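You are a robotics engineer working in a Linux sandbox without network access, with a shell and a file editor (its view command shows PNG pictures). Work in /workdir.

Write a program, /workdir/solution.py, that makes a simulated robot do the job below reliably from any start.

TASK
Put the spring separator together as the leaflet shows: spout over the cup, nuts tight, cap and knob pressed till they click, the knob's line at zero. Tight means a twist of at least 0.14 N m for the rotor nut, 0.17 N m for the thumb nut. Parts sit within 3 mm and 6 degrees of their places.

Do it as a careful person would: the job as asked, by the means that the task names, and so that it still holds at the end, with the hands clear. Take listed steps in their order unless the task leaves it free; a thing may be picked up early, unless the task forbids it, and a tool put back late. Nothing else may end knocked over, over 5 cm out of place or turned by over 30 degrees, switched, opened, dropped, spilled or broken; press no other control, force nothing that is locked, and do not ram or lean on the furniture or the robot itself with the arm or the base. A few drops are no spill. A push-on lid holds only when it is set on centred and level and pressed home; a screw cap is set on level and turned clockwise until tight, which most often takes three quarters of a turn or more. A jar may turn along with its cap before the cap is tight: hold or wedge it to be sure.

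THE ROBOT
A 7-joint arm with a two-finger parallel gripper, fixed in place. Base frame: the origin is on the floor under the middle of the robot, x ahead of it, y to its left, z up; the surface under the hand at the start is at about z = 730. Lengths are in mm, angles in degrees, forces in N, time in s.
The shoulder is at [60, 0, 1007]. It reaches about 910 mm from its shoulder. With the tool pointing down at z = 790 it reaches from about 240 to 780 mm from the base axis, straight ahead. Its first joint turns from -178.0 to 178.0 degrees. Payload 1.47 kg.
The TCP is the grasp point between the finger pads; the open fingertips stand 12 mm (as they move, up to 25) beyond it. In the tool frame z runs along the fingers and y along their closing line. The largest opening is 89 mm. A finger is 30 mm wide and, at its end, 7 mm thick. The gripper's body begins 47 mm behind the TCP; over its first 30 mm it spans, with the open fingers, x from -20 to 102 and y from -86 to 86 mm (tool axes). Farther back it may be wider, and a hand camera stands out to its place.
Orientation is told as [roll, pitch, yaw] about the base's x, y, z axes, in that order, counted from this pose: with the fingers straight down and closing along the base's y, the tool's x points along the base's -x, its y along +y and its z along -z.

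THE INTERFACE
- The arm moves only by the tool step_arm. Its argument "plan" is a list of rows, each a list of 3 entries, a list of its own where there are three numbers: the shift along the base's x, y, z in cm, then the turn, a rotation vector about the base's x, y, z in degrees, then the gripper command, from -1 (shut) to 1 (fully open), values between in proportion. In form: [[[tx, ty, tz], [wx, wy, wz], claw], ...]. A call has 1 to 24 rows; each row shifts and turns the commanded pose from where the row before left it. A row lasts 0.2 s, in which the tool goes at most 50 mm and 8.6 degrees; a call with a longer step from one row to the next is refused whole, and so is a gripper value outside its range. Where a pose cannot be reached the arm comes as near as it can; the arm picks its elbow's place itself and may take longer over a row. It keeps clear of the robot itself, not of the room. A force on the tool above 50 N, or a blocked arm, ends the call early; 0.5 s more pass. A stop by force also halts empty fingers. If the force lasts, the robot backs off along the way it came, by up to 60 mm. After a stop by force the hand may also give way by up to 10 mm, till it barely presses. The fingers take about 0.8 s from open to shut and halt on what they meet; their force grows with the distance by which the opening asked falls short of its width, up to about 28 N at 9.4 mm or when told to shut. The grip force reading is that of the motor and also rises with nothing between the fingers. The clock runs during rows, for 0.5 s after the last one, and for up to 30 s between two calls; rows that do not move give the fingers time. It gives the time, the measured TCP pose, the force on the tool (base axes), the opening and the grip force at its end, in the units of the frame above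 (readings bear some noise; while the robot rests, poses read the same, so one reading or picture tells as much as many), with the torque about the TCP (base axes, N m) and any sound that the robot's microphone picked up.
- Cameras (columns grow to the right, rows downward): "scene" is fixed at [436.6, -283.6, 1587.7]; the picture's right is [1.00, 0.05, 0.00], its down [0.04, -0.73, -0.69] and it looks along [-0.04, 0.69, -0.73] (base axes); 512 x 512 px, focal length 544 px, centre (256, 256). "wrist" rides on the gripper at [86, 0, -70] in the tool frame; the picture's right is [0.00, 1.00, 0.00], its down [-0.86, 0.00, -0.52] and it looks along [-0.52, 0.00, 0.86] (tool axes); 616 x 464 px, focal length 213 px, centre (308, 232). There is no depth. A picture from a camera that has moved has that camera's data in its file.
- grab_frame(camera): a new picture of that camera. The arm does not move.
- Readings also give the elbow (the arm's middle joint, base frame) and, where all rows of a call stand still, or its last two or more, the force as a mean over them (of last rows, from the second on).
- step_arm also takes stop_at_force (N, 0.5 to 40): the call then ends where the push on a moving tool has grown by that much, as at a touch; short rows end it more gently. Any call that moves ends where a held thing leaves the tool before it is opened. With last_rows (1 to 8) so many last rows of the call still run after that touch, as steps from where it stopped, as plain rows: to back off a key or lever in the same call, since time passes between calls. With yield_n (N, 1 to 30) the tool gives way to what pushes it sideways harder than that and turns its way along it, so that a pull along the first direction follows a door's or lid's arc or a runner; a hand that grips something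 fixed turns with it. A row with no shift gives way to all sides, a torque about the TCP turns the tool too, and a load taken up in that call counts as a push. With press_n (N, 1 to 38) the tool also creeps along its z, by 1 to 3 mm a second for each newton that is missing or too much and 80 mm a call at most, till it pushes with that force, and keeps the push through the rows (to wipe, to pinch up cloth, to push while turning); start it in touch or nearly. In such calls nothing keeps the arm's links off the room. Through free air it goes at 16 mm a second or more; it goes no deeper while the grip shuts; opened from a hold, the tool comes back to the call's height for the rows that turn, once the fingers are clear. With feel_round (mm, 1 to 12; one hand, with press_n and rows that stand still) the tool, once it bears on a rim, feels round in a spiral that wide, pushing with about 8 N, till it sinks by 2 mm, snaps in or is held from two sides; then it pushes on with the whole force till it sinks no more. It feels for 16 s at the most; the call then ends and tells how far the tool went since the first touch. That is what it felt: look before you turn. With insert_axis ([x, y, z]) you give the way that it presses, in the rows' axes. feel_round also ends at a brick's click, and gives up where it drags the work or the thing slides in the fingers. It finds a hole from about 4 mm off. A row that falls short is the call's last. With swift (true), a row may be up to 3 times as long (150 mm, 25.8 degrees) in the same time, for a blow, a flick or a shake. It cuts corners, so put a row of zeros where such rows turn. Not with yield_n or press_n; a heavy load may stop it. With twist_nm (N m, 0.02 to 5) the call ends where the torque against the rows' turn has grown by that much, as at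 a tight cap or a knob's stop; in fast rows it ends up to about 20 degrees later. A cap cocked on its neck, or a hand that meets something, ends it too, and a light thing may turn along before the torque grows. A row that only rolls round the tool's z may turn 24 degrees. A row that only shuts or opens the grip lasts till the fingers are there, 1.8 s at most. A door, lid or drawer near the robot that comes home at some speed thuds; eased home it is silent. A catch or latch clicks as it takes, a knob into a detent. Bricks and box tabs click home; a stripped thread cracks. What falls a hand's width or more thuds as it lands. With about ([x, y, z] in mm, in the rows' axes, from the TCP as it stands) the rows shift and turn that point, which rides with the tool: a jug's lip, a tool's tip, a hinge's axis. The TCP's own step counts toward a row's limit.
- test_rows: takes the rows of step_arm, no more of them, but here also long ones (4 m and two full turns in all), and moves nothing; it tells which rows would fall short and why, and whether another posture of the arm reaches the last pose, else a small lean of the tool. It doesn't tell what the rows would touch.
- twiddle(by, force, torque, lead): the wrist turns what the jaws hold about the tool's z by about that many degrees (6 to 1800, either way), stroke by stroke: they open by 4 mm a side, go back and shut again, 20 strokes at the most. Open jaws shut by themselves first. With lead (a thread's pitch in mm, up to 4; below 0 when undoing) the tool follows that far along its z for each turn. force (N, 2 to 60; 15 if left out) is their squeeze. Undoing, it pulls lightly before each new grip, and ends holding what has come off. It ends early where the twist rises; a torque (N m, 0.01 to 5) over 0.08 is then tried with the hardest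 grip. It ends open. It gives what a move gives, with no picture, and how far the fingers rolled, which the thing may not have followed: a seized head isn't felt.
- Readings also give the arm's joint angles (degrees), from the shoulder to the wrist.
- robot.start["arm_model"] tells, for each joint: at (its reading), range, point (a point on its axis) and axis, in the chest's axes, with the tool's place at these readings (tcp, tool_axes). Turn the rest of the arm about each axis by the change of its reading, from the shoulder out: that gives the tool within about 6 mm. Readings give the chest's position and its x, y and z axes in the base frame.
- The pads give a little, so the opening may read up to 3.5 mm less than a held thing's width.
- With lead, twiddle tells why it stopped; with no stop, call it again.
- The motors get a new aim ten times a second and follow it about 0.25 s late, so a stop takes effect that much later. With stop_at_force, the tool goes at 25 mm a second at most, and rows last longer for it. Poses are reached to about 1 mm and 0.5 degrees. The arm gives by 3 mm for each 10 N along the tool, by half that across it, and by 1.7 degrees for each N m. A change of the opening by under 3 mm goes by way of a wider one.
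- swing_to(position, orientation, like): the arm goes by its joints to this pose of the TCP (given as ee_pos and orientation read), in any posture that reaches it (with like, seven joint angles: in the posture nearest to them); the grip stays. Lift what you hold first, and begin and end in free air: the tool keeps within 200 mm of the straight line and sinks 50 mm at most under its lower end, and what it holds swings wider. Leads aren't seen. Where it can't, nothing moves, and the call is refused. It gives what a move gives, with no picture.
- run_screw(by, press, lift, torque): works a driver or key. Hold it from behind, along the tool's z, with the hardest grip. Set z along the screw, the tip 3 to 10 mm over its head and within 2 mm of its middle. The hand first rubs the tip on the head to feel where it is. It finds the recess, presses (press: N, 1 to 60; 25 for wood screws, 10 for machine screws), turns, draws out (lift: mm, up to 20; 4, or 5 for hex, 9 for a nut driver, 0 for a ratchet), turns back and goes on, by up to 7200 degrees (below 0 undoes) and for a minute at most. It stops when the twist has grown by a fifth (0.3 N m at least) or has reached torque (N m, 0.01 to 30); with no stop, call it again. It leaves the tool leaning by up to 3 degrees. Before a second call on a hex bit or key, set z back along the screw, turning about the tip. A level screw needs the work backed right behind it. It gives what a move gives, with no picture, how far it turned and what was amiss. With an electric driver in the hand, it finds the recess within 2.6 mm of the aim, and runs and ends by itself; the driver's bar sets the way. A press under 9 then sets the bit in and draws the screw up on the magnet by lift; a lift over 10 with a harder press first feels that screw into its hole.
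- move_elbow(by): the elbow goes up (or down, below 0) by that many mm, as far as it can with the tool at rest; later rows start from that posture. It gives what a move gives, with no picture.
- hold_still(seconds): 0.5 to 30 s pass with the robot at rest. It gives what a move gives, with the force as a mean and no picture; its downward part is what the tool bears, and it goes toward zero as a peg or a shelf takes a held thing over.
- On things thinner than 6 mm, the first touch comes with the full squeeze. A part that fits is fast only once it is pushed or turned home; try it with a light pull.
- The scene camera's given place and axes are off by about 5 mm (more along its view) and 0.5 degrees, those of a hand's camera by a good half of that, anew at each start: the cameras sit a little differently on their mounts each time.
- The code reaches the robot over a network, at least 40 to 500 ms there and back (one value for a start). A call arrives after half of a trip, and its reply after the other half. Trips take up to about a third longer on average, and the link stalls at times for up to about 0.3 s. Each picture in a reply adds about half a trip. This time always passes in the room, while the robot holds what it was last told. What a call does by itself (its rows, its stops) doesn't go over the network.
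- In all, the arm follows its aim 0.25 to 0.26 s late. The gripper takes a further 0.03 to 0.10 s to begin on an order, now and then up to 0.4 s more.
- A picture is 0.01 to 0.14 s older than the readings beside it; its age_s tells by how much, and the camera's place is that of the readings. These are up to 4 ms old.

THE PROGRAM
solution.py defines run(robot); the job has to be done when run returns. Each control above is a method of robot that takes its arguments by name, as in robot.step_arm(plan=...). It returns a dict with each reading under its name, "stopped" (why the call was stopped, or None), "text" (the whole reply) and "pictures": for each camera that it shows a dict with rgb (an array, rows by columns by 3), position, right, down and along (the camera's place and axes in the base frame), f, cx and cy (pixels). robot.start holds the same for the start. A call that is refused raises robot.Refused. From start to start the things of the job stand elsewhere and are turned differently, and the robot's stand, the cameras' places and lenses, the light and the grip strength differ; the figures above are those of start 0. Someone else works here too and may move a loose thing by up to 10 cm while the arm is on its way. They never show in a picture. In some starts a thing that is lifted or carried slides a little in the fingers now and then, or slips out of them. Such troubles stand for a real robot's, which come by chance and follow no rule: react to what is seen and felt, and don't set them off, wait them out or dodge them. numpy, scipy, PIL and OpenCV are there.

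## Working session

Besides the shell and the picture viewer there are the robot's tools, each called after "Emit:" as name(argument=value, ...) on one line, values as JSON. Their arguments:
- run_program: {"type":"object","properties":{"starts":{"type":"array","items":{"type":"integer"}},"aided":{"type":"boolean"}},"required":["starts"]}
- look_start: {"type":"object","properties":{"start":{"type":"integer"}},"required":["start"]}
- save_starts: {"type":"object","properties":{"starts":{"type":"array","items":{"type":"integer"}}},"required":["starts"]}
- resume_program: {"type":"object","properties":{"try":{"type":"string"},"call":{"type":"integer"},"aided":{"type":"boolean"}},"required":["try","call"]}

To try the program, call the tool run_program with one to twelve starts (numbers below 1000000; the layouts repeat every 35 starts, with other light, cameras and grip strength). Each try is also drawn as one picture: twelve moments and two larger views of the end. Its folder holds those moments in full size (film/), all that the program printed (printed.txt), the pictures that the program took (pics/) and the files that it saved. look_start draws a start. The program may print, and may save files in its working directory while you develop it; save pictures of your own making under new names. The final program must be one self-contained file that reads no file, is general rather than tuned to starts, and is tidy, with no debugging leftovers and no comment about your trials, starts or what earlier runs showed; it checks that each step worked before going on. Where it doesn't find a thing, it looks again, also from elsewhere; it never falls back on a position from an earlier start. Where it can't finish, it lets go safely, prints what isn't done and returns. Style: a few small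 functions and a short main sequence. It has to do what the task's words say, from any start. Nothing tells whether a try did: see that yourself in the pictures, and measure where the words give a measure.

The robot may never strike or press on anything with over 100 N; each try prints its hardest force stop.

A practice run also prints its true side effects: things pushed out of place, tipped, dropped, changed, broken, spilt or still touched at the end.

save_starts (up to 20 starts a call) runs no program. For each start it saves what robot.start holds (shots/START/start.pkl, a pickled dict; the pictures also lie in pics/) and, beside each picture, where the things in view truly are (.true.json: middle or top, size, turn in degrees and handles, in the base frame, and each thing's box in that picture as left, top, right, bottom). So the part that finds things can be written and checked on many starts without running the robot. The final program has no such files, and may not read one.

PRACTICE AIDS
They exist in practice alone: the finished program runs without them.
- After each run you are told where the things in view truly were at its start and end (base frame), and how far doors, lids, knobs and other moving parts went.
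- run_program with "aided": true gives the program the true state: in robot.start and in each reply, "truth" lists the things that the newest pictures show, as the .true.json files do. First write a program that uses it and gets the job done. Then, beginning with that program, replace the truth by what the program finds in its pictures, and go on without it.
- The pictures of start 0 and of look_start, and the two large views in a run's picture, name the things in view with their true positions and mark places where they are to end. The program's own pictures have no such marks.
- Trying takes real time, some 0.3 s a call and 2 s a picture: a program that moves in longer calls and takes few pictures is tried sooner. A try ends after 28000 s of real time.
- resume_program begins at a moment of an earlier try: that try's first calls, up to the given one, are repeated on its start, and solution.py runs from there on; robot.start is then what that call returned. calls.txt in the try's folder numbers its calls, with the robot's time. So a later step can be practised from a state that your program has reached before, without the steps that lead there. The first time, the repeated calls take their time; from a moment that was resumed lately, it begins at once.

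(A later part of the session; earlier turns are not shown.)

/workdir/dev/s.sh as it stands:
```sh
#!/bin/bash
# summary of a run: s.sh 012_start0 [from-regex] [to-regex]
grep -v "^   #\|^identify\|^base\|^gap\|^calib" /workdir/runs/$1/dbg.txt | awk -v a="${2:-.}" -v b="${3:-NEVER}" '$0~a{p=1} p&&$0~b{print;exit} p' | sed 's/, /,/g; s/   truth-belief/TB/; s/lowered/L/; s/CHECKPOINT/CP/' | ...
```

```bash
cd /workdir; dev/s.sh 017_start10 "PLAN liner" | cut -c1-900; echo; grep -n "PLAN drum" -A22 runs/017_start10/dbg.txt | head -60 | cut -c1-230
```

```text
PLAN liner 0.0 49 75.0 1.64 -44.36 | see liner [-0.41,0.01] 0.0 0.44 0.37 298 | see liner [0.18,0.17] 0.0 0.47 0.37 246 | refit [0.56,1.18,0.28] [0.04,-0.13,0.74] 0.49 202 | 
TROUBLE the arm was stopped on its way (stopped in row 2: the held thing left the tool; the commanded pose is now the measured one) | 
PLAN liner 0.0 49 75.0 1.94 -44.36 | see liner [-0.31,-0.08] 0.0 0.44 0.38 297 | see liner [0.01,0.23] 0.0 0.48 0.38 250 | refit [0.79,1.31,0.37] [0.03,-0.07,0.98] 0.49 206 | slide [0.28,0.63] 0.34 205 | refit [0.03,0.05,-0.13] [-0.84,-0.1,-0.0] 0.41 205 | TB [-1.23,-0.14,-1.57] yaw  tilt 1 0.6 | slide [0.01,-0.05] 0.43 205 | refit [-0.08,-0.12,0.15] [0.04,0.01,-0.0] 0.43 204 | TB [-0.61,-0.5,0.12] yaw  tilt 0 0.2 | L 1.18 [-0.29,-0.23] |    TRUTH-seat [-0.32,-0.47,-0.0] yaw  tilt 0 0.0 | 
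SEATED liner [0.31,-0.05,-0.86] -0.0 0.8 0.47 0.38 174 | CP 11 call 382 t 734.8 | 
PLAN drum 8.0 -52.3 -165.0 33.37 103.97 | see drum [-0.36,-0.19] 0.35 0.31 0.23 419 | see drum [-0.54,0.17] 0.37 0.31 0.23 387 | 
TROUBLE the hand touched something on its way to it | 
PLAN drum 8.0 -52.3 -165.0 32.95 103.97 | see drum [-0.3,0.09] 0.4 0.32 0.24 418 | see drum [-0.31,-0.27] 0.23 0.33 0.24 384 | 
TROUBLE the hand touched something on its way to it | 
PLAN drum 8.0 -52.3 -165.0 32.96 103.97 | see drum [-0.61,-0.16] 0.37 0.32 0.23 421 | see drum [0.03,0.09] 0.33 0.33 0.23 381 | 
TROUBLE the hand touched something on its way to it | 
PLAN drum 8.0 -52.3 -165.0 32.94 103.97 | see drum [-0.56,0.15] 0.43 0.32 0.24 419 | see drum [-0.07,-0.12] 0.29 0.33 0.24 388 | 
TROUBLE the hand touched something on its way to it | 
PLAN drum 8.0 -52.3 -165.0 32.5 103.97 | see drum [-0.36,0.08] 0.4 0.31 0.23 418 | see drum [-0.05,-0.09] 0.28 0.31 0.23 388 | 
TROUBLE the hand touched something on its way to it | real 797.53 cpu 72.64 | 

611:PLAN drum 8.0 -52.3 -165.0 33.37 103.97
612-   #383 1  t736.5 p[544.9, 476.3, 867.5] y-179 F[0.03, 0.06, -0.06] M[0.01, 0.02, 0.01] g21.9/0.0 j3=3 
613-   #384 16  t740.2 p[373.9, 667.6, 929.8] y-81 F[-0.11, 0.58, 0.08] M[0.0, -0.02, -0.03] g21.9/0.1 j3=20 
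614-   #385 picture
615-see drum [-0.36, -0.19] 0.35 0.31 0.23 419
616-   #386 18 {'stop_at_force': 5} t744.6 p[373.1, 667.9, 854.1] y-82 F[0.18, -0.38, 0.0] M[-0.01, -0.02, -0.02] g21.9/0.0 j3=19 
617-   #387 picture
618-see drum [-0.54, 0.17] 0.37 0.31 0.23 387
619-   #388 9 {'stop_at_force': 5} t747.2 p[373.4, 668.4, 825.6] y-81 F[-0.4, -0.2, 1.1] M[0.0, -0.02, 0.0] g21.9/0.0 j3=19 stopped in row 8: FORCE
620-TROUBLE the hand touched something on its way to it
621-   #389 1  t748.2 p[373.3, 668.4, 825.5] y-81 F[0.04, -0.23, 0.61] M[0.02, 0.01, -0.03] g30.0/0.0 j3=19 
622-   #390 9 {'stop_at_force': 5} t750.5 p[373.1, 667.7, 860.0] y-81 F[0.17, -0.22, 0.25] M[0.02, -0.03, -0.01] g30.0/0.1 j3=19 
623-   #391 16  t754.4 p[501.8, 478.3, 982.0] y-133 F[0.18, 0.04, 0.17] M[0.01, -0.02, -0.02] g30.0/0.1 j3=11 
624-   #392 picture
625-base [0.06, -0.09] 0.0 0.53 313
626-base [0.06, -0.09] 0.0 0.53 313
627-   #393 15  t758.1 p[349.3, 324.7, 937.2] y-132 F[-0.09, -0.19, -0.17] M[-0.01, -0.01, -0.02] g30.0/0.1 j3=12 
628-   #394 picture
629-   #395 15  t761.9 p[192.0, 524.2, 937.9] y-104 F[-0.01, -0.06, 0.1] M[-0.02, 0.01, 0.01] g30.0/0.1 j3=27 
630-   #396 picture
631-   #397 15  t765.6 p[339.1, 680.1, 937.4] y-112 F[0.03, 0.08, -0.02] M[-0.02, -0.01, -0.01] g30.0/0.1 j3=19 
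632-   #398 picture
633-   #399 move_elbow {'by': 100} t766.7 p[338.9, 680.1, 937.4] y-112 F[-0.4, -0.1, 0.7] M[0.0, 0.01, 0.04] g30.0/0.0 j3=19 out of reach, approached as far as the arm can: row 1
--
646:PLAN drum 8.0 -52.3 -165.0 32.95 103.97
647-   #405 1  t785.4 p[538.7, 184.9, 935.4] y-159 F[0.07, -0.03, -0.01] M[-0.04, -0.03, -0.01] g21.0/0.0 j3=7 
648-   #406 24  t790.9 p[370.6, 668.2, 932.1] y-82 F[-0.5, 0.4, 0.4] M[-0.02, -0.03, 0.02] g21.0/0.0 j3=24 
649-   #407 1  t791.7 p[370.8, 667.8, 931.6] y-82 F[0.3, 0.36, -0.03] M[-0.01, 0.0, -0.03] g21.0/0.3 j3=24 
650-   #408 picture
651-see drum [-0.3, 0.09] 0.4 0.32 0.24 418
652-   #409 18 {'stop_at_force': 5} t796.1 p[374.8, 669.8, 854.1] y-82 F[0.15, -0.1, -0.21] M[0.01, 0.01, 0.01] g21.0/0.1 j3=23 
653-   #410 picture
654-see drum [-0.31, -0.27] 0.23 0.33 0.24 384
655-   #411 9 {'stop_at_force': 5} t798.6 p[376.1, 670.3, 826.2] y-81 F[-1.1, 0.0, 1.6] M[-0.04, 0.01, 0.0] g21.0/0.3 j3=22 stopped in row 8: FORCE
656-TROUBLE the hand touched something on its way to it
657-   #412 1  t799.5 p[376.1, 670.3, 826.0] y-81 F[0.12, -0.13, 0.23] M[-0.02, 0.0, 0.0] g29.3/0.1 j3=22 
658-   #413 9 {'stop_at_force': 5} t802.0 p[376.6, 670.6, 861.1] y-81 F[0.01, 0.04, 0.41] M[0.01, -0.01, 0.04] g29.3/0.1 j3=22 
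659-   #414 16  t805.9 p[501.8, 478.8, 981.1] y-133 F[0.37, 0.0, 0.22] M[0.0, -0.03, 0.03] g29.3/0.0 j3=15 
660-   #415 picture
661-base [-0.05, 0.29] 0.01 0.52 312
662-base [-0.05, 0.29] 0.01 0.52 312
663-   #416 15  t809.7 p[348.2, 323.5, 936.7] y-132 F[-0.32, 0.06, 0.05] M[0.0, 0.02, 0.01] g29.3/0.0 j3=15 
664-   #417 picture
665-   #418 15  t813.4 p[189.7, 524.2, 936.3] y-104 F[-0.01, 0.01, -0.18] M[0.01, 0.02, 0.0] g29.3/0.0 j3=31 
666-   #419 picture
667-   #420 15  t817.1 p[337.4, 681.9, 936.6] y-112 F[0.02, 0.11, 0.21] M[-0.02, -0.03, 0.0] g29.3/0.0 j3=21 
668-   #421 picture
--
682:PLAN drum 8.0 -52.3 -165.0 32.96 103.97
683-   #428 1  t837.5 p[538.7, 184.9, 936.1] y-159 F[-0.04, -0.1, -0.05] M[0.03, 0.0, 0.02] g21.2/0.0 j3=-14 
684-   #429 24  t842.9 p[373.5, 667.0, 932.4] y-82 F[0.7, 1.1, -0.1] M[0.01, -0.05, -0.01] g21.2/0.1 j3=8 
685-   #430 1  t843.7 p[373.7, 667.0, 933.3] y-82 F[0.23, -0.01, 0.27] M[0.0, 0.01, -0.01] g21.2/0.1 j3=8 
686-   #431 picture
687-see drum [-0.61, -0.16] 0.37 0.32 0.23 421
688-   #432 18 {'stop_at_force': 5} t848.1 p[373.9, 670.3, 852.5] y-82 F[0.5, 0.16, -0.2] M[0.0, 0.02, 0.0] g21.2/0.0 j3=8 
689-   #433 picture
690-see drum [0.03, 0.09] 0.33 0.33 0.23 381
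691-   #434 9 {'stop_at_force': 5} t850.6 p[373.2, 669.2, 825.7] y-82 F[0.6, -0.9, 0.9] M[-0.02, -0.01, 0.02] g21.2/0.0 j3=8 stopped in row 8: FORCE
692-TROUBLE the hand touched something on its way to it
693-   #435 1  t851.6 p[373.2, 669.2, 825.7] y-82 F[0.04, -0.09, 0.08] M[0.01, 0.01, 0.01] g28.9/0.0 j3=8 
```

```bash
cd /workdir; dev/s.sh 017_start29 "PLAN liner" | cut -c1-900; echo; dev/s.sh 017_start31 "PLAN liner" "PLAN lid"| cut -c1-900; echo; dev/s.sh 017_start30 "PLAN liner" "PLAN lid"| cut -c1-900
```

```text
PLAN liner 0.0 -49 105.0 7.32 24.8 | see liner [-0.58,-0.03] 0.0 0.39 0.34 297 | see liner [0.09,0.15] 0.0 0.39 0.34 251 | refit [-1.49,-1.53,0.51] [0.76,-0.31,1.53] 0.37 206 | slide [0.14,0.44] 0.29 206 | refit [0.6,-0.91,-1.05] [0.23,0.29,0.0] 0.34 207 | TB [0.35,-0.11,-1.48] yaw  tilt 0 0.3 | slide [-0.0,0.0] 0.4 207 | refit [-0.18,0.33,0.38] [-0.24,-0.04,-0.0] 0.41 206 | TB [0.74,-0.59,-0.52] yaw  tilt 0 0.1 | L 0.52 [-0.23,0.19] |    TRUTH-seat [0.76,0.16,-0.0] yaw  tilt 0 0.0 | 
SEATED liner [0.08,-0.44,1.51] -0.0 0.34 0.45 0.34 178 | CP 11 call 514 t 1032.5 | 
PLAN drum 12.0 52.3 -0.0 -38.35 -107.85 | see drum [-0.17,0.36] -0.24 0.26 0.23 400 | see drum [-0.2,-0.22] -0.29 0.25 0.23 358 | 
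TROUBLE the fingers missed it | 
PLAN drum 12.0 52.3 -0.0 -37.27 -107.85 | see drum [0.02,0.08] -0.32 0.26 0.23 400 | see drum [-0.3,-0.1] -0.3 0.26 0.23 359 | 
TROUBLE the fingers missed it | 
PLAN drum 12.0 52.3 -0.0 -36.73 -107.85 | see drum [-0.05,0.1] -0.46 0.25 0.23 400 | see drum [-0.06,-0.04] -0.14 0.25 0.23 356 | 
TROUBLE the fingers missed it | 
PLAN drum 12.0 52.3 -0.0 -36.77 -107.85 | see drum [0.1,0.18] -0.36 0.25 0.23 401 | see drum [-0.08,0.08] -0.31 0.24 0.23 356 | 
TROUBLE the fingers missed it | 
PLAN drum 12.0 52.3 -0.0 -35.12 -107.85 | see drum [-0.19,0.26] -0.32 0.26 0.23 400 | see drum [-0.36,-0.21] -0.43 0.24 0.23 357 | 
TROUBLE the fingers missed it | real 1033.6 cpu 88.54 | 


PLAN liner 0.0 -49 105.0 14.25 26.38 | see liner [0.18,0.83] 0.0 0.49 0.53 298 | see liner [-0.11,0.17] 0.0 0.49 0.53 250 | refit [0.34,-1.06,-0.37] [-0.02,-0.09,-0.45] 0.55 209 | slide [0.54,-0.73] 0.44 208 | refit [-0.1,-0.15,-0.07] [1.09,-0.26,-0.0] 0.52 206 | TB [-0.69,-0.45,-2.07] yaw  tilt 1 1.1 | slide [-0.02,0.03] 0.52 205 | refit [-0.04,0.17,0.18] [-0.19,0.07,-0.0] 0.52 206 | TB [-0.0,-0.53,-0.53] yaw  tilt 0 0.1 | L 0.42 [-0.39,-0.19] |    TRUTH-seat [0.39,-0.94,0.0] yaw  tilt 0 0.0 | 
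SEATED liner [-1.43,-0.29,0.13] -0.0 1.17 0.56 0.53 173 | CP 11 call 619 t 1175.2 | 
PLAN drum 20.0 52.3 15.0 -26.79 -90.31 | see drum [0.2,0.21] -0.09 0.34 0.35 388 | see drum [-0.01,0.33] -0.03 0.35 0.35 334 | 
TROUBLE the hand touched something on its way to it | 
PLAN drum 20.0 52.3 15.0 -26.28 -90.31 | see drum [-0.02,0.3] -0.14 0.35 0.35 389 | see drum [-0.04,0.04] -0.02 0.34 0.35 334 | 
TROUBLE the hand touched something on its way to it | 
PLAN drum 20.0 52.3 15.0 -26.25 -90.31 | see drum [-0.02,0.36] -0.03 0.35 0.34 392 | see drum [0.13,0.11] -0.07 0.34 0.34 336 | 
TROUBLE the hand touched something on its way to it | 
PLAN drum 26.0 52.3 45.0 4.62 -57.98 | see drum [-0.12,-0.07] 0.14 0.31 0.35 364 | see drum [-0.17,0.35] -0.21 0.3 0.35 342 | refit [-0.3,0.16,-0.31] [0.44,-0.64,0.43] 0.25 274 | slide [0.31,-0.07] 0.32 275 | refit [0.82,1.25,-0.77] [-0.56,0.4,-0.19] 0.41 265 | TB [0.55,0.41,-2.0] yaw -0.2 tilt 0 0.5 | slide [0.05,-0.03] 0.44 268 | refit [0.07,0.02,0.02] [-0.05,0.08,0.05] 0.44 267 | TB [0.42,0.58,-1.65] yaw -0.1 tilt 0 0.3 | L 1.14 [0.86,-0.08] |    TRUTH-seat [-0.31,0.05,0.0] yaw -0.1 tilt 0 0.0 | 
SEATED drum [0.33,-0.31,1.04] -0.06 0.48 0.51 0.35 293 | CP 12 call 714 t 1379.0 | 
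PLAN lid 8.0 0.0 -90.0 12.46 -14.93 | 


PLAN liner 0.0 49 75.0 -0.92 -44.33 | see liner [0.1,0.24] 0.0 0.5 0.37 297 | see liner [-0.14,-0.01] 0.0 0.43 0.37 258 | refit [-0.28,0.87,-0.24] [0.08,-0.11,-0.26] 0.46 207 | slide [0.36,0.55] 0.31 207 | refit [0.27,0.34,-0.42] [-1.13,-0.03,-0.0] 0.38 205 | TB [-0.07,-0.28,-2.45] yaw  tilt 1 1.2 | slide [-0.05,0.03] 0.39 205 | refit [-0.16,-0.22,0.29] [0.28,0.08,-0.0] 0.39 206 | TB [0.39,-0.11,-1.24] yaw  tilt 0 0.2 | L 0.65 [-0.15,0.29] |    TRUTH-seat [-0.01,0.23,-0.0] yaw  tilt 0 0.0 | 
SEATED liner [0.67,0.02,0.47] -0.0 1.58 0.45 0.37 177 | CP 11 call 317 t 633.7 | 
PLAN drum 38.0 -52.3 30.0 67.24 -64.38 | see drum [-0.05,-0.55] -0.35 0.22 0.27 321 | see drum [0.02,-0.04] -0.11 0.19 0.27 296 | refit [-0.11,1.95,1.14] [0.32,0.86,-0.2] 0.17 244 | slide [0.04,0.14] 0.29 245 | refit [-3.08,2.57,2.7] [-1.32,-0.67,0.14] 0.31 246 | TB [1.06,1.71,1.75] yaw 0.8 tilt 2 2.3 | slide [0.22,0.04] 0.31 244 | refit [-0.41,0.21,0.8] [-0.46,-0.28,0.26] 0.34 249 | TB [0.91,4.46,5.56] yaw 2.1 tilt 0 0.5 | L -4.49 [-2.56,0.97] |    TRUTH-seat [-0.62,2.46,-0.0] yaw 1.7 tilt 0 0.0 | 
SEATED drum [-0.76,-1.44,-5.32] -0.36 1.63 0.36 0.27 227 | 
SEATED drum [-2.12,3.61,1.39] 1.41 0.52 0.36 0.27 865 | 
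TROUBLE it does not sit right | 
PLAN drum 0.0 -52.3 120.0 25.65 23.94 | see drum [-0.49,0.01] 0.42 0.48 0.27 282 | see drum [-0.09,-0.11] 0.09 0.51 0.27 272 | refit [-0.3,-0.47,0.39] [-0.16,-0.21,-0.39] 0.48 241 | L 1.01 [0.56,0.58] |    TRUTH-seat [0.63,-0.6,-0.0] yaw -1.1 tilt 0 0.0 | 
SEATED drum [-1.18,0.7,1.5] -0.08 0.36 0.51 0.27 271 | CP 12 call 375 t 757.8 | 
PLAN lid 26.0 0.0 -120.0 -5.33 -32.27 | 
```

```bash
cd /workdir; for s in 24 29 31; do echo "== $s"; dev/s.sh 017_start$s "PLAN cup" "PLAN spacer" | cut -c1-1100; done
```

```text
== 24

PLAN cup 0.0 0.0 60.0 1.22 -0.47 | see cup [0.13,-0.08] 0.0 0.61 0.61 151 | see cup [-0.09,0.14] 0.0 0.62 0.61 154 | slide [0.07,-0.04] 0.67 113 | TB [-1.08,0.3,0.57] yaw  tilt 0 0.0 | slide [0.03,0.01] 0.68 112 | TB [-0.37,0.04,0.39] yaw  tilt 0 0.0 | L 1.86 [0.49,-0.29] | L 1.66 [-0.03,0.01] | L 1.56 [-0.06,-0.44] | L 2.16 [0.74,0.14] | L 1.66 [-0.13,-0.16] | L 1.46 [0.04,-0.26] | L 2.06 [0.44,0.43] | L 1.46 [-0.01,-0.35] | L 1.76 [-0.25,0.02] | L 2.86 [-1.68,-0.65] | L 2.66 [1.08,0.52] | L 2.86 [1.35,-0.79] | L 2.06 [-0.71,-0.17] | L 2.76 [1.53,-0.09] | L 2.56 [0.12,1.08] | L 1.86 [0.06,-0.62] | L 2.56 [-0.24,1.05] | L 1.96 [-0.5,-0.99] | L 2.86 [0.57,1.05] | L 2.36 [0.94,-0.9] | L 3.06 [-1.63,0.24] | L 2.86 [-1.77,-0.6] | L 2.86 [1.27,0.06] | L 3.96 [2.01,-0.25] | L 2.86 [-1.61,-0.12] | L 4.96 [3.09,0.4] | L 2.96 [-1.65,0.6] | L 2.56 [-1.37,-1.3] | 
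TROUBLE it does not go in | slide [-0.24,-0.03] 0.53 113 | TB [-1.01,-0.01,-0.26] yaw  tilt 0 0.1 | slide [0.01,-0.03] 0.52 113 | TB [-0.43,0.67,0.51] yaw  tilt 0 0.1 | L 0.04 [0.17,-0.32] | 
PLAN cup 0.0 0.0 60.0 1.29 -0.47 | see cup [-0.12,-0.06] 0.0 0.62 0.55 151 | see cup [-0.0,0.45] 0.0 0.62 0.55 154 | slide [0.02,-0.09] 0.69 110 | TB [-1.08,0.74,-0.08] yaw  tilt 0 0.0 | slide [0.01,-0.01] 0.69 110 | TB [-0.63,0.22,-0.19] yaw  tilt 0 0.0 | L 1.53 [-0.03,-0.25] | L 1.43 [0.04,-0.52] | L 1.53 [-0.13,-0.42] | L 1.93 [0.34,0.0] | L 1.93 [0.12,0.01] | L 1.53 [0.14,-0.35] | L 2.43 [0.18,0.33] | L 1.33 [0.02,-0.16] | L 2.53 [-0.7,0.6] | L 2.93 [-1.5,-0.78] | L 2.73 [1.17,0.44] | L 3.03 [1.68,-0.08] | L 2.83 [-1.47,-0.33] | L 2.63 [1.27,-0.19] | L 2.93 [0.32,1.17] | L 2.83 [0.45,-1.8] | L 3.03 [-0.93,1.2] | L 2.63 [-1.36,-0.74] | L 2.93 [0.68,1.19] | L 2.73 [1.11,-1.25] | L 3.13 [-1.42,0.56] | L 4.53 [-2.27,-0.91] | L 4.13 [2.01,0.89] | L 4.53 [2.66,-0.99] | L 4.03 [-2.3,0.04] | L 4.93 [2.82,-0.5] | L 4.23 [-0.78,1.47] | L 2.93 [-1.55,-0.87] | 
TROUBLE it does not go in | slide [-0.19,-0.02] 0.53 110 | TB [-0.16,0.72,-0.5] yaw  tilt 0 0.3 | slide [0.01,-0.04] 0.53 110 | TB [-0.91,0.55,-0.11] yaw  tilt 0 0.3 | L 0.08 [0.06,0.37] | 
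PLAN cup 0.0 0.0 60.0 1.39 -0.47 | see cup [-0.41,0.11] 0.0 0.59 0.54 151 | see cup [0.59,0.05] 0.0 0.61 0.54 154 | slide [0.01,-0.06] 0.7 110 | TB [-0.52,0.06,-0.36] yaw  tilt 0 0.0 | slide [0.02,-0.02] 0.69 110 | TB [-0.47,0.14,-0.07] yaw  tilt 0 0.0 | L 1.36 [0.33,-0.14] | L 1.66 [0.06,-0.21] | L 1.36 [-0.08,-0.25] | L 2.46 [0.93,0.1] | L 3.06 [-0.18,1.19] | L 1.46 [0.11,-0.13] | L 2.36 [0.68,0.47] | L 1.76 [0.44,-0.55] | L 2.76 [-1.31,0.23] | L 2.26 [-0.83,-0.74] | L 2.76 [0.69,0.69] | L 2.16 [1.01,-0.76] | L 2.96 [-1.51,-0.12] | L 2.86 [1.76,-0.27] | L 2.76 [-0.06,1.59] | L 2.36 [0.0,-1.1] | L 2.76 [-0.82,0.87] | L 2.16 [-0.43,-0.86] | L 2.66 [0.62,0.97] | L 2.46 [0.54,-1.18] | L 4.76 [-2.3,0.92] | L 2.76 [-1.62,-0.52] | L 4.16 [2.24,0.38] | L 4.16 [2.06,-1.13] | L 3.06 [-1.68,-0.02] | L 3.66 [1.95,0.08] | L 2.76 [-1.16,0.49] | L 2.86 [-1.32,-0.8] | 
TROUBLE it does not go in | slide [-0.17,-0.02] 0.55 110 | TB [-0.84,0.64,-0.04] yaw  tilt 0 0.1 | slide [0.01,-0.01] 0.55 110 | TB [-0.85,0.57,0.22] yaw  tilt 0 0.1 | L 0.19 [-0.1,-0.32] | 
PLAN cup 0.0 0.0 60.0 1.42 -0.47 | see cup [0.1,-0.01] 0.0 0.61 0.53 151 | see cup [-0.09,-0.02] 0.0 0.62 0.53 154 | slide [0.11,-0.02] 0.69 110 | TB [-1.07,0.8,-0.31] yaw  tilt 0 0.0 | slide [0.03,-0.0] 0.69 110 | TB [-0.79,0.6,0.03] yaw  tilt 0 0.0 | L 1.66 [0.52,-0.2] | L 1.76 [0.12,-0.08] | L 1.76 [-0.32,-0.05] | L 2.26 [0.43,0.44] | L 1.96 [-0.07,0.38] | L 1.66 [-0.08,-0.43] | L 2.46 [0.07,0.41] | L 1.86 [0.15,-0.44] | L 2.46 [-0.64,0.59] | L 3.06 [-1.89,-0.76] | L 2.56 [1.51,-0.08] | L 2.86 [1.44,-0.61] | L 2.96 [-1.78,-0.37] | L 2.56 [1.41,-0.25] | L 3.66 [-0.07,1.77] | L 2.56 [0.74,-1.02] | L 2.36 [-0.45,0.72] | L 2.36 [-0.9,-0.65] | L 2.66 [0.73,0.96] | L 2.86 [1.0,-1.17] | L 2.76 [-1.41,0.46] | L 2.76 [-1.65,-0.55] | L 4.16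 [1.71,0.85] | L 4.66 [2.39,-1.16] | L 3.26 [-1.78,-0.36] | L 4.46 [2.43,0.31] | L 4.46 [-1.71,1.34] | L 2.96 [-1.44,-0.79] | 
TROUBLE it does not go in | slide [-0.18,-0.04] 0.53 110 | TB [-0.69,0.11,-0.13] yaw  tilt 0 0.1 | slide [0.01,-0.02] 0.53 111 | TB [-0.76,0.42,-0.42] yaw  tilt 0 0.1 | L 0.09 [0.11,-0.01] | 
PLAN cup 0.0 0.0 60.0 1.48 -0.47 | see cup [-0.15,-0.2] 0.0 0.63 0.53 151 | see cup [0.27,0.23] 0.0 0.62 0.53 154 | slide [0.14,-0.09] 0.67 111 | TB [-0.59,0.84,0.43] yaw  tilt 0 0.0 | slide [0.02,-0.02] 0.66 111 | TB [-0.79,0.13,0.58] yaw  tilt 0 0.0 | L 1.49 [0.53,-0.34] | L 1.89 [0.12,0.36] | L 1.29 [0.08,-0.31] |    TRUTH-seat [-0.47,-0.73,2.0] yaw  tilt 0 0.0 | 
SEATED cup [0.77,0.97,2.27] -0.0 0.35 0.74 0.53 153 | CP 2 call 448 t 787.3 | 
PLAN spacer 0.0 0.0 75.0 -6.59 32.24 | 
== 29

PLAN cup 0.0 0.0 45.0 -2.6 -4.19 | see cup [-0.19,-0.08] 0.0 0.41 0.41 150 | see cup [-0.18,0.08] 0.0 0.51 0.41 153 | slide [0.29,-0.05] 0.49 112 | TB [0.58,0.5,0.01] yaw  tilt 0 0.1 | slide [0.02,0.07] 0.5 112 | TB [0.48,0.22,-0.04] yaw  tilt 0 0.1 | L 1.88 [0.61,-0.46] | L 1.58 [0.49,-0.27] | L 2.78 [-1.0,0.35] | L 1.78 [0.86,-0.03] | L 1.78 [0.0,-0.11] | L 1.58 [0.08,-0.38] | L 2.28 [0.49,0.53] | L 1.38 [0.4,-0.22] | L 2.98 [-1.18,0.23] | L 3.08 [-1.45,-0.43] | L 2.18 [0.76,0.61] | L 2.28 [1.06,-0.49] | L 2.68 [-1.43,-0.2] | L 2.98 [1.73,-0.53] | L 2.78 [0.63,1.38] | L 2.18 [0.2,-0.57] | L 2.48 [-0.34,0.9] | L 2.38 [-0.31,-0.85] | L 2.28 [0.37,0.72] | L 2.18 [1.25,-0.95] | L 4.28 [-1.52,0.65] | L 4.28 [-1.83,-0.9] | L 2.78 [1.78,0.37] | L 4.18 [2.43,-0.12] | L 4.18 [-1.74,-0.14] | L 4.38 [2.75,-0.77] | L 4.08 [-1.14,0.9] | L 2.98 [-1.11,-0.85] | 
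TROUBLE it does not go in | slide [-0.18,-0.14] 0.39 112 | TB [0.35,0.3,0.04] yaw  tilt 0 0.3 | slide [0.01,-0.02] 0.42 112 | TB [0.69,-0.48,-0.35] yaw  tilt 0 0.3 | L 0.11 [-0.51,0.75] | 
PLAN cup 0.0 0.0 45.0 -2.51 -4.0 | see cup [0.02,0.35] 0.0 0.43 0.38 150 | see cup [-0.3,-0.58] 0.0 0.51 0.38 154 | slide [0.26,-0.05] 0.47 114 | TB [0.22,0.3,0.22] yaw  tilt 0 0.1 | slide [0.03,0.05] 0.48 113 | TB [-0.0,0.15,0.24] yaw  tilt 0 0.1 | L 1.18 [0.32,-0.35] |    TRUTH-seat [-1.05,0.31,1.0] yaw  tilt 0 0.0 | 
SEATED cup [0.82,1.11,2.49] -0.0 0.97 0.59 0.38 153 | CP 2 call 166 t 330.3 | 
PLAN spacer 0.0 0.0 75.0 4.08 28.99 | 
== 31

PLAN cup 0.0 0.0 45.0 -4.11 -2.55 | see cup [-0.1,0.13] 0.0 0.64 0.58 151 | see cup [-0.19,-0.08] 0.0 0.58 0.58 153 | slide [0.25,0.02] 0.62 116 | TB [0.68,-0.36,-0.11] yaw  tilt 0 0.2 | slide [0.02,-0.02] 0.63 116 | TB [0.57,-0.4,-0.2] yaw  tilt 0 0.2 | L 1.31 [0.37,0.19] | L 1.41 [0.36,-0.03] | L 1.91 [-0.39,0.05] | L 1.71 [0.8,-0.28] | L 1.71 [-0.16,0.26] | L 1.91 [-0.13,-0.1] | L 1.41 [0.32,0.1] | L 1.41 [0.4,-0.17] | L 2.41 [-0.65,1.01] | L 2.71 [-0.98,-0.18] | L 2.41 [1.22,0.86] | L 2.61 [1.39,-1.07] | L 2.61 [-1.11,0.0] | L 3.91 [2.54,0.35] | L 1.71 [0.13,0.56] | L 2.31 [0.06,-0.78] | L 2.21 [-0.17,0.85] | L 2.51 [-0.87,-0.59] | L 2.11 [0.77,0.89] | L 2.91 [1.02,-1.32] | L 2.91 [-1.64,0.88] | L 3.21 [-2.04,-0.62] | L 3.81 [1.98,0.78] | L 4.71 [2.19,-1.29] | L 3.21 [-2.15,-0.21] | L 4.61 [2.39,0.09] | L 3.11 [-1.51,0.92] | L 3.01 [-1.22,-1.2] | 
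TROUBLE it does not go in | slide [-0.02,-0.03] 0.53 116 | TB [0.36,-0.55,-0.64] yaw  tilt 1 0.2 | slide [-0.05,0.07] 0.53 116 | TB [0.98,0.19,-0.7] yaw  tilt 1 0.2 | L 0.16 [0.22,0.29] | 
PLAN cup 0.0 0.0 45.0 -4.13 -2.52 | see cup [-0.27,0.23] 0.0 0.63 0.54 151 | see cup [0.11,-0.24] 0.0 0.59 0.54 153 | slide [0.09,-0.01] 0.65 113 | TB [-0.16,-0.65,-0.17] yaw  tilt 0 0.2 | slide [0.03,0.01] 0.65 112 | TB [0.06,0.06,0.24] yaw  tilt 0 0.2 | L 1.55 [0.4,0.25] | L 1.55 [0.61,0.01] | L 3.05 [-1.03,0.15] | L 2.05 [0.82,-0.22] | L 1.55 [0.23,0.35] | L 2.85 [-0.48,-1.09] | L 1.85 [0.5,0.42] | L 1.65 [0.38,-0.2] | L 3.15 [-1.0,0.82] | L 3.15 [-0.95,-0.71] | L 2.45 [1.28,0.78] | L 2.75 [1.56,-0.76] | L 2.95 [-1.46,-0.19] | L 2.85 [1.93,0.3] | L 2.85 [-0.11,1.58] | L 2.55 [0.24,-1.04] | L 2.95 [-0.71,1.12] | L 3.05 [-0.54,-1.4] | L 2.25 [0.74,0.63] | L 2.95 [0.97,-1.58] | L 3.15 [-1.31,0.88] | L 4.95 [-2.01,-0.56] | L 3.05 [1.93,1.1] | L 4.55 [2.35,-0.98] | L 4.95 [-1.94,-0.03] | L 4.45 [2.58,-0.19] | L 4.75 [-1.68,1.44] | L 3.95 [-1.53,-0.72] | 
TROUBLE it does not go in | slide [-0.14,-0.04] 0.55 113 | TB [-0.36,-0.78,-0.4] yaw  tilt 0 0.1 | slide [-0.04,0.05] 0.54 113 | TB [0.04,-0.1,-0.25] yaw  tilt 0 0.1 | L -0.02 [0.83,-0.26] | 
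PLAN cup 0.0 0.0 45.0 -4.18 -2.52 | see cup [-0.09,-0.15] 0.0 0.63 0.54 151 | see cup [-0.07,0.16] 0.0 0.58 0.54 153 | slide [0.36,0.03] 0.62 111 | TB [0.44,-0.05,0.34] yaw  tilt 0 0.2 | slide [0.03,0.03] 0.62 111 | TB [-0.26,-0.18,0.73] yaw  tilt 0 0.2 | L 1.4 [0.33,0.24] | L 1.5 [0.27,-0.07] | L 1.8 [-0.29,0.36] | L 1.7 [0.37,0.1] | L 1.8 [-0.1,0.49] | L 2.9 [-0.66,-0.68] | L 1.5 [0.31,0.6] | L 1.5 [0.07,0.39] | L 2.2 [-0.6,0.43] | L 2.9 [-1.33,-0.64] | L 2.5 [1.18,0.91] | L 2.9 [1.81,-0.61] | L 2.7 [-0.91,-0.31] | L 2.3 [1.3,-0.09] | L 1.7 [0.04,0.52] | L 2.2 [0.38,-0.48] | L 2.9 [-0.87,1.17] | L 2.9 [-0.97,-0.62] | L 2.0 [0.89,0.61] | L 2.9 [0.95,-1.5] | L 2.9 [-1.45,0.35] | L 4.5 [-2.14,-0.63] | L 2.7 [1.86,1.09] | L 3.0 [1.62,-0.73] | L 4.1 [-1.76,-0.17] | L 3.0 [1.94,0.24] | L 2.5 [-1.13,0.51] | L 4.6 [-1.55,-1.21] | 
TROUBLE it does not go in | slide [-0.15,-0.08] 0.5 112 | TB [-0.16,-0.3,-0.05] yaw  tilt 0 0.0 | slide [-0.04,0.08] 0.49 112 | TB [0.63,-0.12,-0.25] yaw  tilt 0 0.1 | L -0.06 [0.63,-0.36] | 
PLAN cup 0.0 0.0 45.0 -4.24 -2.52 | see cup [-0.23,-0.07] 0.0 0.6 0.56 151 | see cup [-0.19,0.31] 0.0 0.59 0.56 153 | slide [0.06,0.01] 0.6 112 | TB [0.99,-0.56,0.43] yaw  tilt 0 0.2 | slide [0.03,0.01] 0.6 112 | TB [0.33,0.15,0.26] yaw  tilt 0 0.2 | L 1.32 [0.3,0.07] | L 1.42 [0.27,0.21] | L 1.12 [0.03,-0.0] |    TRUTH-seat [0.25,0.65,1.0] yaw  tilt 1 0.0 | 
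SEATED cup [0.79,0.73,2.58] 0.0 1.0 0.74 0.56 153 | CP 2 call 361 t 662.9 | 
PLAN spacer 0.0 0.0 75.0 -3.48 30.05 | 
```

```bash
cd /workdir; for s in 10 23 25 26 27 28 30 32 33; do echo "== $s"; dev/s.sh 017_start$s "PLAN cup" "PLAN spacer" | cut -c1-600; done
```

```text
== 10

PLAN cup 0.0 0.0 30.0 -3.88 -2.54 | see cup [0.03,-0.35] 0.0 0.46 0.48 150 | see cup [0.58,0.03] 0.0 0.57 0.48 154 | slide [0.01,0.04] 0.59 115 | TB [-0.98,0.82,-0.24] yaw  tilt 0 0.2 | slide [0.04,-0.02] 0.63 116 | TB [-1.19,0.54,-0.42] yaw  tilt 0 0.2 | L 1.9 [0.34,0.36] | L 0.2 [0.13,0.15] |    TRUTH-seat [0.27,-1.0,0.0] yaw  tilt 0 0.0 | 
SEATED cup [0.93,0.35,0.25] -0.0 0.58 0.66 0.48 149 | CP 2 call 75 t 157.4 | 
PLAN spacer 4.0 0.0 75.0 5.71 42.81 | 
== 23

PLAN cup 0.0 0.0 45.0 1.88 -7.87 | see cup [0.05,-0.31] 0.0 0.44 0.46 150 | see cup [0.34,0.23] 0.0 0.59 0.46 153 | slide [-0.03,-0.14] 0.61 116 | TB [0.01,0.29,-0.54] yaw  tilt 0 0.0 | slide [0.04,-0.03] 0.64 116 | TB [0.29,-0.64,-0.38] yaw  tilt 0 0.0 | L 0.04 [0.81,-0.15] |    TRUTH-seat [-0.06,-0.09,0.0] yaw  tilt 0 0.0 | 
SEATED cup [0.95,0.85,0.74] -0.0 0.61 0.68 0.46 154 | CP 2 call 69 t 157.6 | 
PLAN spacer 0.0 0.0 75.0 -1.43 38.33 | 
== 25

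PLAN cup 0.0 0.0 30.0 -2.0 -2.49 | see cup [0.28,0.06] 0.0 0.66 0.61 151 | see cup [0.27,-0.25] 0.0 0.65 0.61 154 | slide [0.16,0.37] 0.72 120 | TB [-0.62,0.28,-0.0] yaw  tilt 0 0.2 | slide [0.01,-0.02] 0.7 119 | TB [-0.64,0.52,-0.28] yaw  tilt 0 0.2 | L 0.86 [0.96,-0.09] |    TRUTH-seat [-0.23,0.15,1.0] yaw  tilt 0 0.0 | 
SEATED cup [0.94,0.62,1.85] -0.0 0.35 0.77 0.61 150 | CP 2 call 69 t 165.2 | 
PLAN spacer 4.0 0.0 60.0 -1.61 42.85 | 
== 26

PLAN cup 0.0 0.0 45.0 -6.13 -7.86 | see cup [-0.31,0.15] 0.0 0.48 0.49 150 | see cup [0.34,-0.25] 0.0 0.58 0.49 154 | slide [-0.02,0.13] 0.6 116 | TB [0.37,-0.86,0.38] yaw  tilt 0 0.2 | slide [0.05,-0.03] 0.63 116 | TB [0.33,-0.63,-0.18] yaw  tilt 0 0.2 | L 1.43 [0.24,0.31] | L 1.33 [0.24,0.31] | L 1.83 [-0.33,0.46] | L 2.13 [0.73,-0.04] | L 1.63 [0.03,0.38] | L 1.23 [0.17,0.1] |    TRUTH-seat [0.14,-0.29,1.0] yaw  tilt 1 0.0 | 
SEATED cup [0.92,0.79,2.39] -0.0 1.08 0.67 0.49 154 | CP 2 call 80 t 170.1 | 
PLAN spacer 0.0 0.0 60.0 -6.33 38.34 | 
== 27

PLAN cup 0.0 0.0 60.0 4.08 -9.07 | see cup [-0.03,-0.05] 0.0 0.68 0.66 150 | see cup [0.16,0.34] 0.0 0.65 0.66 153 | slide [-0.13,-0.2] 0.65 116 | TB [0.15,-0.29,-0.3] yaw  tilt 0 0.0 | slide [0.01,-0.01] 0.68 116 | TB [0.43,-0.81,0.02] yaw  tilt 0 0.0 | L -0.19 [0.42,0.05] |    TRUTH-seat [0.53,0.42,0.0] yaw  tilt 0 0.0 | 
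SEATED cup [0.17,0.69,0.74] 0.0 0.25 0.78 0.66 153 | CP 2 call 69 t 143.7 | 
PLAN spacer 0.0 0.0 90.0 3.4 24.58 | 
== 28

PLAN cup 0.0 0.0 45.0 -5.54 -6.07 | see cup [0.31,0.07] 0.0 0.61 0.59 151 | see cup [-0.0,0.09] 0.0 0.63 0.59 153 | slide [0.2,-0.21] 0.63 113 | TB [0.24,-0.38,0.19] yaw  tilt 0 0.2 | slide [0.03,-0.02] 0.62 113 | TB [-0.28,-0.08,0.11] yaw  tilt 0 0.2 | L 1.71 [0.33,0.13] | L 1.81 [0.28,0.04] | L 1.21 [0.04,-0.17] |    TRUTH-seat [0.32,-0.12,1.0] yaw  tilt 1 0.0 | 
SEATED cup [0.9,0.7,2.61] 0.0 0.49 0.73 0.59 153 | CP 2 call 104 t 257.4 | 
PLAN spacer 0.0 0.0 90.0 -3.15 27.49 | 
== 30

PLAN cup 0.0 0.0 30.0 -3.39 -2.51 | see cup [-0.28,0.26] 0.0 0.4 0.42 152 | see cup [0.47,-0.26] 0.0 0.48 0.42 154 | slide [0.2,-0.08] 0.48 112 | TB [0.24,-0.79,0.18] yaw  tilt 0 0.1 | slide [0.06,-0.05] 0.49 112 | TB [0.58,-0.56,0.06] yaw  tilt 0 0.2 | L -0.29 [0.47,0.73] |    TRUTH-seat [1.21,0.4,0.0] yaw  tilt 0 0.0 | 
SEATED cup [1.23,0.5,1.01] -0.0 0.43 0.6 0.42 149 | CP 2 call 72 t 159.3 | 
PLAN spacer 4.0 0.0 75.0 1.87 42.84 | 
== 32

PLAN cup 0.0 0.0 60.0 -1.52 -4.19 | see cup [-0.0,0.16] 0.0 0.55 0.54 150 | see cup [-0.01,-0.25] 0.0 0.61 0.54 153 | slide [-0.04,0.0] 0.64 116 | TB [0.69,0.6,-0.05] yaw  tilt 0 0.0 | slide [0.03,0.01] 0.62 116 | TB [-0.06,0.31,0.07] yaw  tilt 0 0.0 | L 1.17 [0.72,-0.13] |    TRUTH-seat [-0.95,0.28,0.0] yaw  tilt 0 0.0 | 
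SEATED cup [0.68,0.86,0.59] -0.0 0.27 0.68 0.54 153 | CP 2 call 72 t 162.2 | 
PLAN spacer 0.0 0.0 75.0 -3.28 28.82 | 
== 33

PLAN cup 0.0 0.0 30.0 -2.98 -2.5 | see cup [0.07,0.23] 0.0 0.68 0.68 151 | see cup [0.18,0.31] 0.0 0.64 0.68 153 | slide [0.11,0.22] 0.69 116 | TB [-0.78,0.16,-0.03] yaw  tilt 0 0.3 | slide [0.02,0.01] 0.72 115 | TB [-0.34,0.36,0.08] yaw  tilt 0 0.1 | L 1.46 [0.23,0.14] | L 1.46 [0.45,-0.08] | L 0.86 [0.3,0.06] |    TRUTH-seat [-0.03,-0.47,1.0] yaw  tilt 0 0.0 | 
SEATED cup [0.98,0.64,1.96] -0.0 0.59 0.8 0.68 153 | CP 2 call 69 t 162.0 | 
PLAN spacer 4.0 0.0 45.0 -6.24 42.84 | 
```

```bash
cd /workdir; dev/s.sh 017_start24 "CHECKPOINT 7" | cut -c1-700; echo == 29; dev/s.sh 017_start29 "PLAN rotor" "PLAN rotor nut" | cut -c1-1000; echo == 27;  dev/s.sh 017_start27 "PLAN paddle" "PLAN liner" | cut -c1-700
```

```text
CP 7 call 600 t 1071.7 | 
PLAN paddle 0.0 0.0 -0.0 5.15 -12.13 | see paddle [0.4,0.13] -0.64 0.6 0.55 50 | see paddle [-0.59,-0.47] 0.21 0.59 0.55 46 | slide [0.38,0.04] 0.52 16 | TB [-0.89,0.21,0.04] yaw 0.0 tilt 0 0.2 | slide [0.43,-0.01] 0.61 17 | TB [-0.36,0.29,0.31] yaw 0.0 tilt 0 0.2 | L -0.0 [-0.28,-0.5] |    TRUTH-seat [-0.43,-0.09,0.0] yaw -0.0 tilt 0 0.0 | 
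SEATED paddle [0.01,0.05,-0.54] -0.0 0.0 0.55 0.55 42 | CP 8 call 620 t 1107.8 | 
PLAN paddle 0.0 0.0 -0.0 -7.13 74.34 | see paddle [-0.11,-0.96] -0.47 0.56 0.49 50 | see paddle [0.24,-0.32] 1.18 0.61 0.49 44 | 
TROUBLE the arm was stopped on its way (stopped in row 7: the held thing left the tool; the commanded pose is now the measured one) | 
PLAN paddle 0.0 0.0 -0.0 0.04 74.34 | see paddle [0.17,0.06] -0.71 0.54 0.43 51 | see paddle [0.1,-0.35] -0.65 0.65 0.43 44 | 
TROUBLE the arm was stopped on its way (stopped in row 7: the held thing left the tool; the commanded pose is now the measured one) | 
PLAN paddle 0.0 0.0 -0.0 3.45 74.34 | see paddle [0.32,-0.72] 0.46 0.56 0.44 51 | see paddle [0.15,0.04] -1.93 0.65 0.44 49 | slide [1.7,0.04] 0.41 18 | refit [2.57,-0.11,-0.16] [0.03,2.42,-0.09] 0.47 16 | TB [-3.09,0.31,-0.05] yaw 0.1 tilt 0 2.5 | slide [-0.0,0.0] 0.0 0 | TB [-1.9,0.53,-0.46] yaw 0.1 tilt 2 0.2 | L 8.82 [-0.12,-0.06] | L 8.62 [-0.18,0.01] | L 8.72 [-2.02,0.42] | L 8.62 [0.74,0.08] | L 8.72 [-1.39,1.2] | L 8.62 [-0.88,-0.7] | L 8.72 [0.1,0.57] | L 8.62 [0.18,-0.77] | L 8.52 [-1.73,1.56] | L 8.72 [-2.16,-0.42] | L 5.72 [2.21,0.01] | L 8.42 [0.61,0.36] | L 8.62 [0.31,1.21] | L -0.28 [2.9,0.86] |    TRUTH-seat [0.16,0.52,0.0] yaw -0.0 tilt 0 0.0 | 
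SEATED paddle [-0.0,0.0,0.0] -0.0 0.0 0.0 0.44 0 | 
SEATED paddle [-0.23,-1.51,-0.57] -0.0 0.0 0.6 0.44 90 | CP 9 call 727 t 1301.3 | 
PLAN paddle 0.0 0.0 180.0 -79.66 -13.47 | see paddle [-0.36,1.1] -14.67 0.32 0.27 61 | see paddle [-10.81,1.55] 4.03 0.35 0.27 52 | 
TROUBLE the fingers missed it | 
PLAN paddle 0.0 0.0 -0.0 87.02 -13.47 | see paddle [2.9,4.27] 0.33 0.44 0.35 55 | see paddle [1.17,0.26] -3.09 0.31 0.35 44 | 
TROUBLE the hand touched something on its way to it | 
PLAN paddle 0.0 0.0 -0.0 84.79 -13.47 | see paddle [-6.19,0.16] -0.93 0.41 0.33 56 | see paddle [-4.23,-3.27] -0.7 0.21 0.33 39 | 
TROUBLE the hand touched something on its way to it | 
PLAN paddle 0.0 0.0 -0.0 87.94 -13.47 | see paddle [0.62,4.12] -0.41 0.4 0.38 56 | see paddle [1.45,-0.87] 7.24 0.18 0.38 53 | 
TROUBLE the hand touched something on its way to it | 
PLAN paddle 0.0 0.0 -0.0 84.42 -13.47 | see paddle [-1.58,2.57] 1.36 0.45 0.32 61 | see paddle [1.64,0.77] -1.74 0.34 0.32 49 | 
TROUBLE the hand touched something on its way to it | real 1210.92 cpu 120.48 | 
== 29

PLAN rotor 0.0 0.0 45.0 16.39 28.99 | see rotor [-0.03,-0.1] 0.11 0.56 0.53 370 | see rotor [-0.35,0.02] -0.13 0.5 0.53 300 | slide [0.65,-0.26] 0.29 207 | TB [0.47,0.08,-0.91] yaw -6.1 tilt 0 0.2 | slide [-0.18,0.02] 0.3 205 | TB [-0.08,-0.39,-0.24] yaw -6.1 tilt 0 0.2 | L 20.44 [0.43,-0.62] | L 20.34 [0.83,-0.12] | L 20.54 [0.33,-0.12] | L 20.54 [0.33,-0.22] | L 20.64 [0.12,0.38] | L 20.44 [0.33,-0.22] | L 20.24 [0.63,-0.32] | L 20.34 [0.83,-0.42] | L 20.94 [-0.08,0.28] | L 20.34 [-0.77,-0.32] | L 20.84 [0.62,0.18] | L 21.34 [1.03,-0.02] | L 21.04 [-1.07,-0.02] | L 22.44 [1.73,-0.12] | L 22.44 [0.62,1.28] | L 20.24 [-0.27,-0.52] | L 21.04 [-0.18,0.48] | L 20.84 [-0.37,-1.02] | L 21.04 [0.12,0.58] | L 21.14 [0.93,-0.22] |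 L 21.44 [-1.27,-0.02] | L 21.64 [-1.47,-0.52] | L 22.64 [2.03,-0.12] | L 22.24 [1.53,-0.02] | L 20.94 [-1.17,-0.22] | L 22.94 [2.23,0.08] | L 22.64 [-1.38,1.28] | L 22.54 [-1.77,-0.92] | 
TROUBLE it does not go in | slide [0.09,0.18] 0.24 207 | TB [0.65,-0.28,-2.71] yaw -6.9 tilt 1 0.3 | slide [0.07,0.08] 0.28 207 | TB [0.61,-0.41,-1.39] yaw -6.9 tilt 1 0.3 | L 0.44 [0.37,-0.15] | 
PLAN rotor 0.0 0.0 45.0 9.63 28.99 | see rotor [0.18,0.06] 0.06 0.56 0.53 370 | see rotor [-0.36,-0.04] -0.07 0.5 0.53 294 | slide [-0.19,-0.1] 0.45 199 | TB [0.69,-0.15,0.3] yaw -0.1 tilt 0 0.2 | slide [0.01,0.0] 0.44 199 | TB [1.46,0.21,-0.38] yaw -0.1 tilt 0 0.2 | L 0.03 [0.23,-0.17] |    TRUTH-seat [-0.76,0.27,-0.0] yaw -0.2 tilt 0 0.0 | 
SEATED rotor [0.16,0.61,1.44] 0.27 0.45 0.57 0.53 308 | CP 4 call 300 t 598.1 | 
PLAN rotor nut 0.0 0.0 75.0 -5.68 58.99 | 
== 27

PLAN paddle 0.0 0.0 -0.0 9.18 -107.89 | see paddle [0.15,-0.42] -1.4 0.6 0.62 50 | see paddle [0.2,0.43] 0.18 0.76 0.62 44 | slide [-0.05,-0.28] 0.7 12 | TB [1.07,0.12,0.07] yaw -0.1 tilt 0 0.1 | slide [0.0,0.0] 0.0 0 | TB [-0.02,0.5,0.33] yaw -0.1 tilt 0 0.1 | L -0.59 [0.78,-0.79] |    TRUTH-seat [0.68,0.93,0.0] yaw -0.0 tilt 0 0.0 | 
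SEATED paddle [-0.0,0.0,0.0] -0.0 0.0 0.0 0.62 0 | 
SEATED paddle [-0.1,0.18,-0.73] -0.0 0.0 0.62 0.62 83 | CP 7 call 221 t 432.6 | 
PLAN paddle 0.0 0.0 -0.0 2.55 -19.53 | see paddle [8.36,1.79] 0.03 0.73 0.57 51 | see paddle [-0.08,-0.24] 1.47 0.52 0.57 59 | slide [2.57,0.33] 0.46 12 | refit [1.79,0.47,2.12] [-0.13,2.56,0.71] 0.47 16 | TB [-9.75,-0.09,1.8] yaw 0.7 tilt 0 2.7 | 
TROUBLE it touched something on its way down | slide [1.75,0.39] 0.42 18 | refit [3.27,0.32,-1.83] [-0.09,1.44,0.57] 0.48 16 | TB [-12.25,0.67,0.05] yaw 1.1 tilt 3 1.1 | slide [3.3,-0.24] 0.43 22 | refit [3.4,-0.19,10.48] [0.05,0.88,0.28] 0.55 31 | TB [-15.26,0.06,11.74] yaw 1.9 tilt 4 1.0 | L -4.88 [-0.02,0.61] | 
PLAN paddle 0.0 0.0 -0.0 3.59 -19.53 | see paddle [0.37,-0.3] 0.38 0.62 0.61 53 | see paddle [-0.32,0.24] 1.08 0.68 0.61 50 | slide [-0.52,-0.2] 0.56 12 | TB [-0.12,-0.38,0.46] yaw 0.6 tilt 0 0.2 | slide [-0.47,-0.02] 0.61 12 | TB [-0.13,-0.4,-0.4] yaw 0.0 tilt 0 0.1 | L -0.44 [1.54,-0.39] |    TRUTH-seat [-0.82,1.06,0.0] yaw -0.0 tilt 0 0.0 | 
SEATED paddle [0.26,1.03,-1.7] 0.0 0.0 0.65 0.61 42 | CP 8 call 281 t 548.3 | 
PLAN paddle 0.0 0.0 -0.0 -7.71 67.13 | see paddle [0.37,0.39] 1.53 0.69 0.56 51 | see paddle [-0.5,0.35] -0.4 0.74 0.56 44 | slide [0.45,-0.06] 0.64 15 | TB [-0.34,-0.01,0.32] yaw -0.1 tilt 0 0.2 | slide [0.0,0.0] 0.0 0 | TB [-0.05,0.16,0.12] yaw -0.1 tilt 0 0.2 | L -0.4 [-0.11,-0.67] |    TRUTH-seat [-0.23,-1.16,0.0] yaw -0.0 tilt 0 0.0 | 
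SEATED paddle [0.0,0.0,0.0] 0.0 0.0 0.0 0.56 0 | 
SEATED paddle [0.63,1.15,0.27] 0.0 0.0 0.62 0.56 83 | CP 9 call 307 t 594.2 | 
PLAN paddle 0.0 0.0 -0.0 9.31 -21.39 | see paddle [0.6,-1.87] -2.6 0.48 0.45 49 | see paddle [-7.4,1.58] -2.24 0.48 0.45 49 | slide [5.6,-0.16] 0.5 22 | refit [5.67,-0.13,2.01] [0.04,0.71,-0.25] 0.65 22 | TB [1.64,-0.14,1.48] yaw -0.3 tilt 0 0.7 | slide [-0.19,0.06] 0.78 7 | TB [1.88,-1.04,1.49] yaw 0.1 tilt 1 0.1 | L 6.91 [0.47,-0.36] | L 4.91 [-0.36,0.21] | L 4.91 [-0.22,0.63] | L -2.29 [-0.35,-0.58] |    TRUTH-seat [-0.85,0.84,0.0] yaw -0.0 tilt 0 0.0 | 
SEATED paddle [0.23,0.85,0.36] 0.0 0.0 0.61 0.45 30 | CP 10 call 333 t 637.6 | 
PLAN liner 0.0 -49 105.0 6.68 20.55 | 
```

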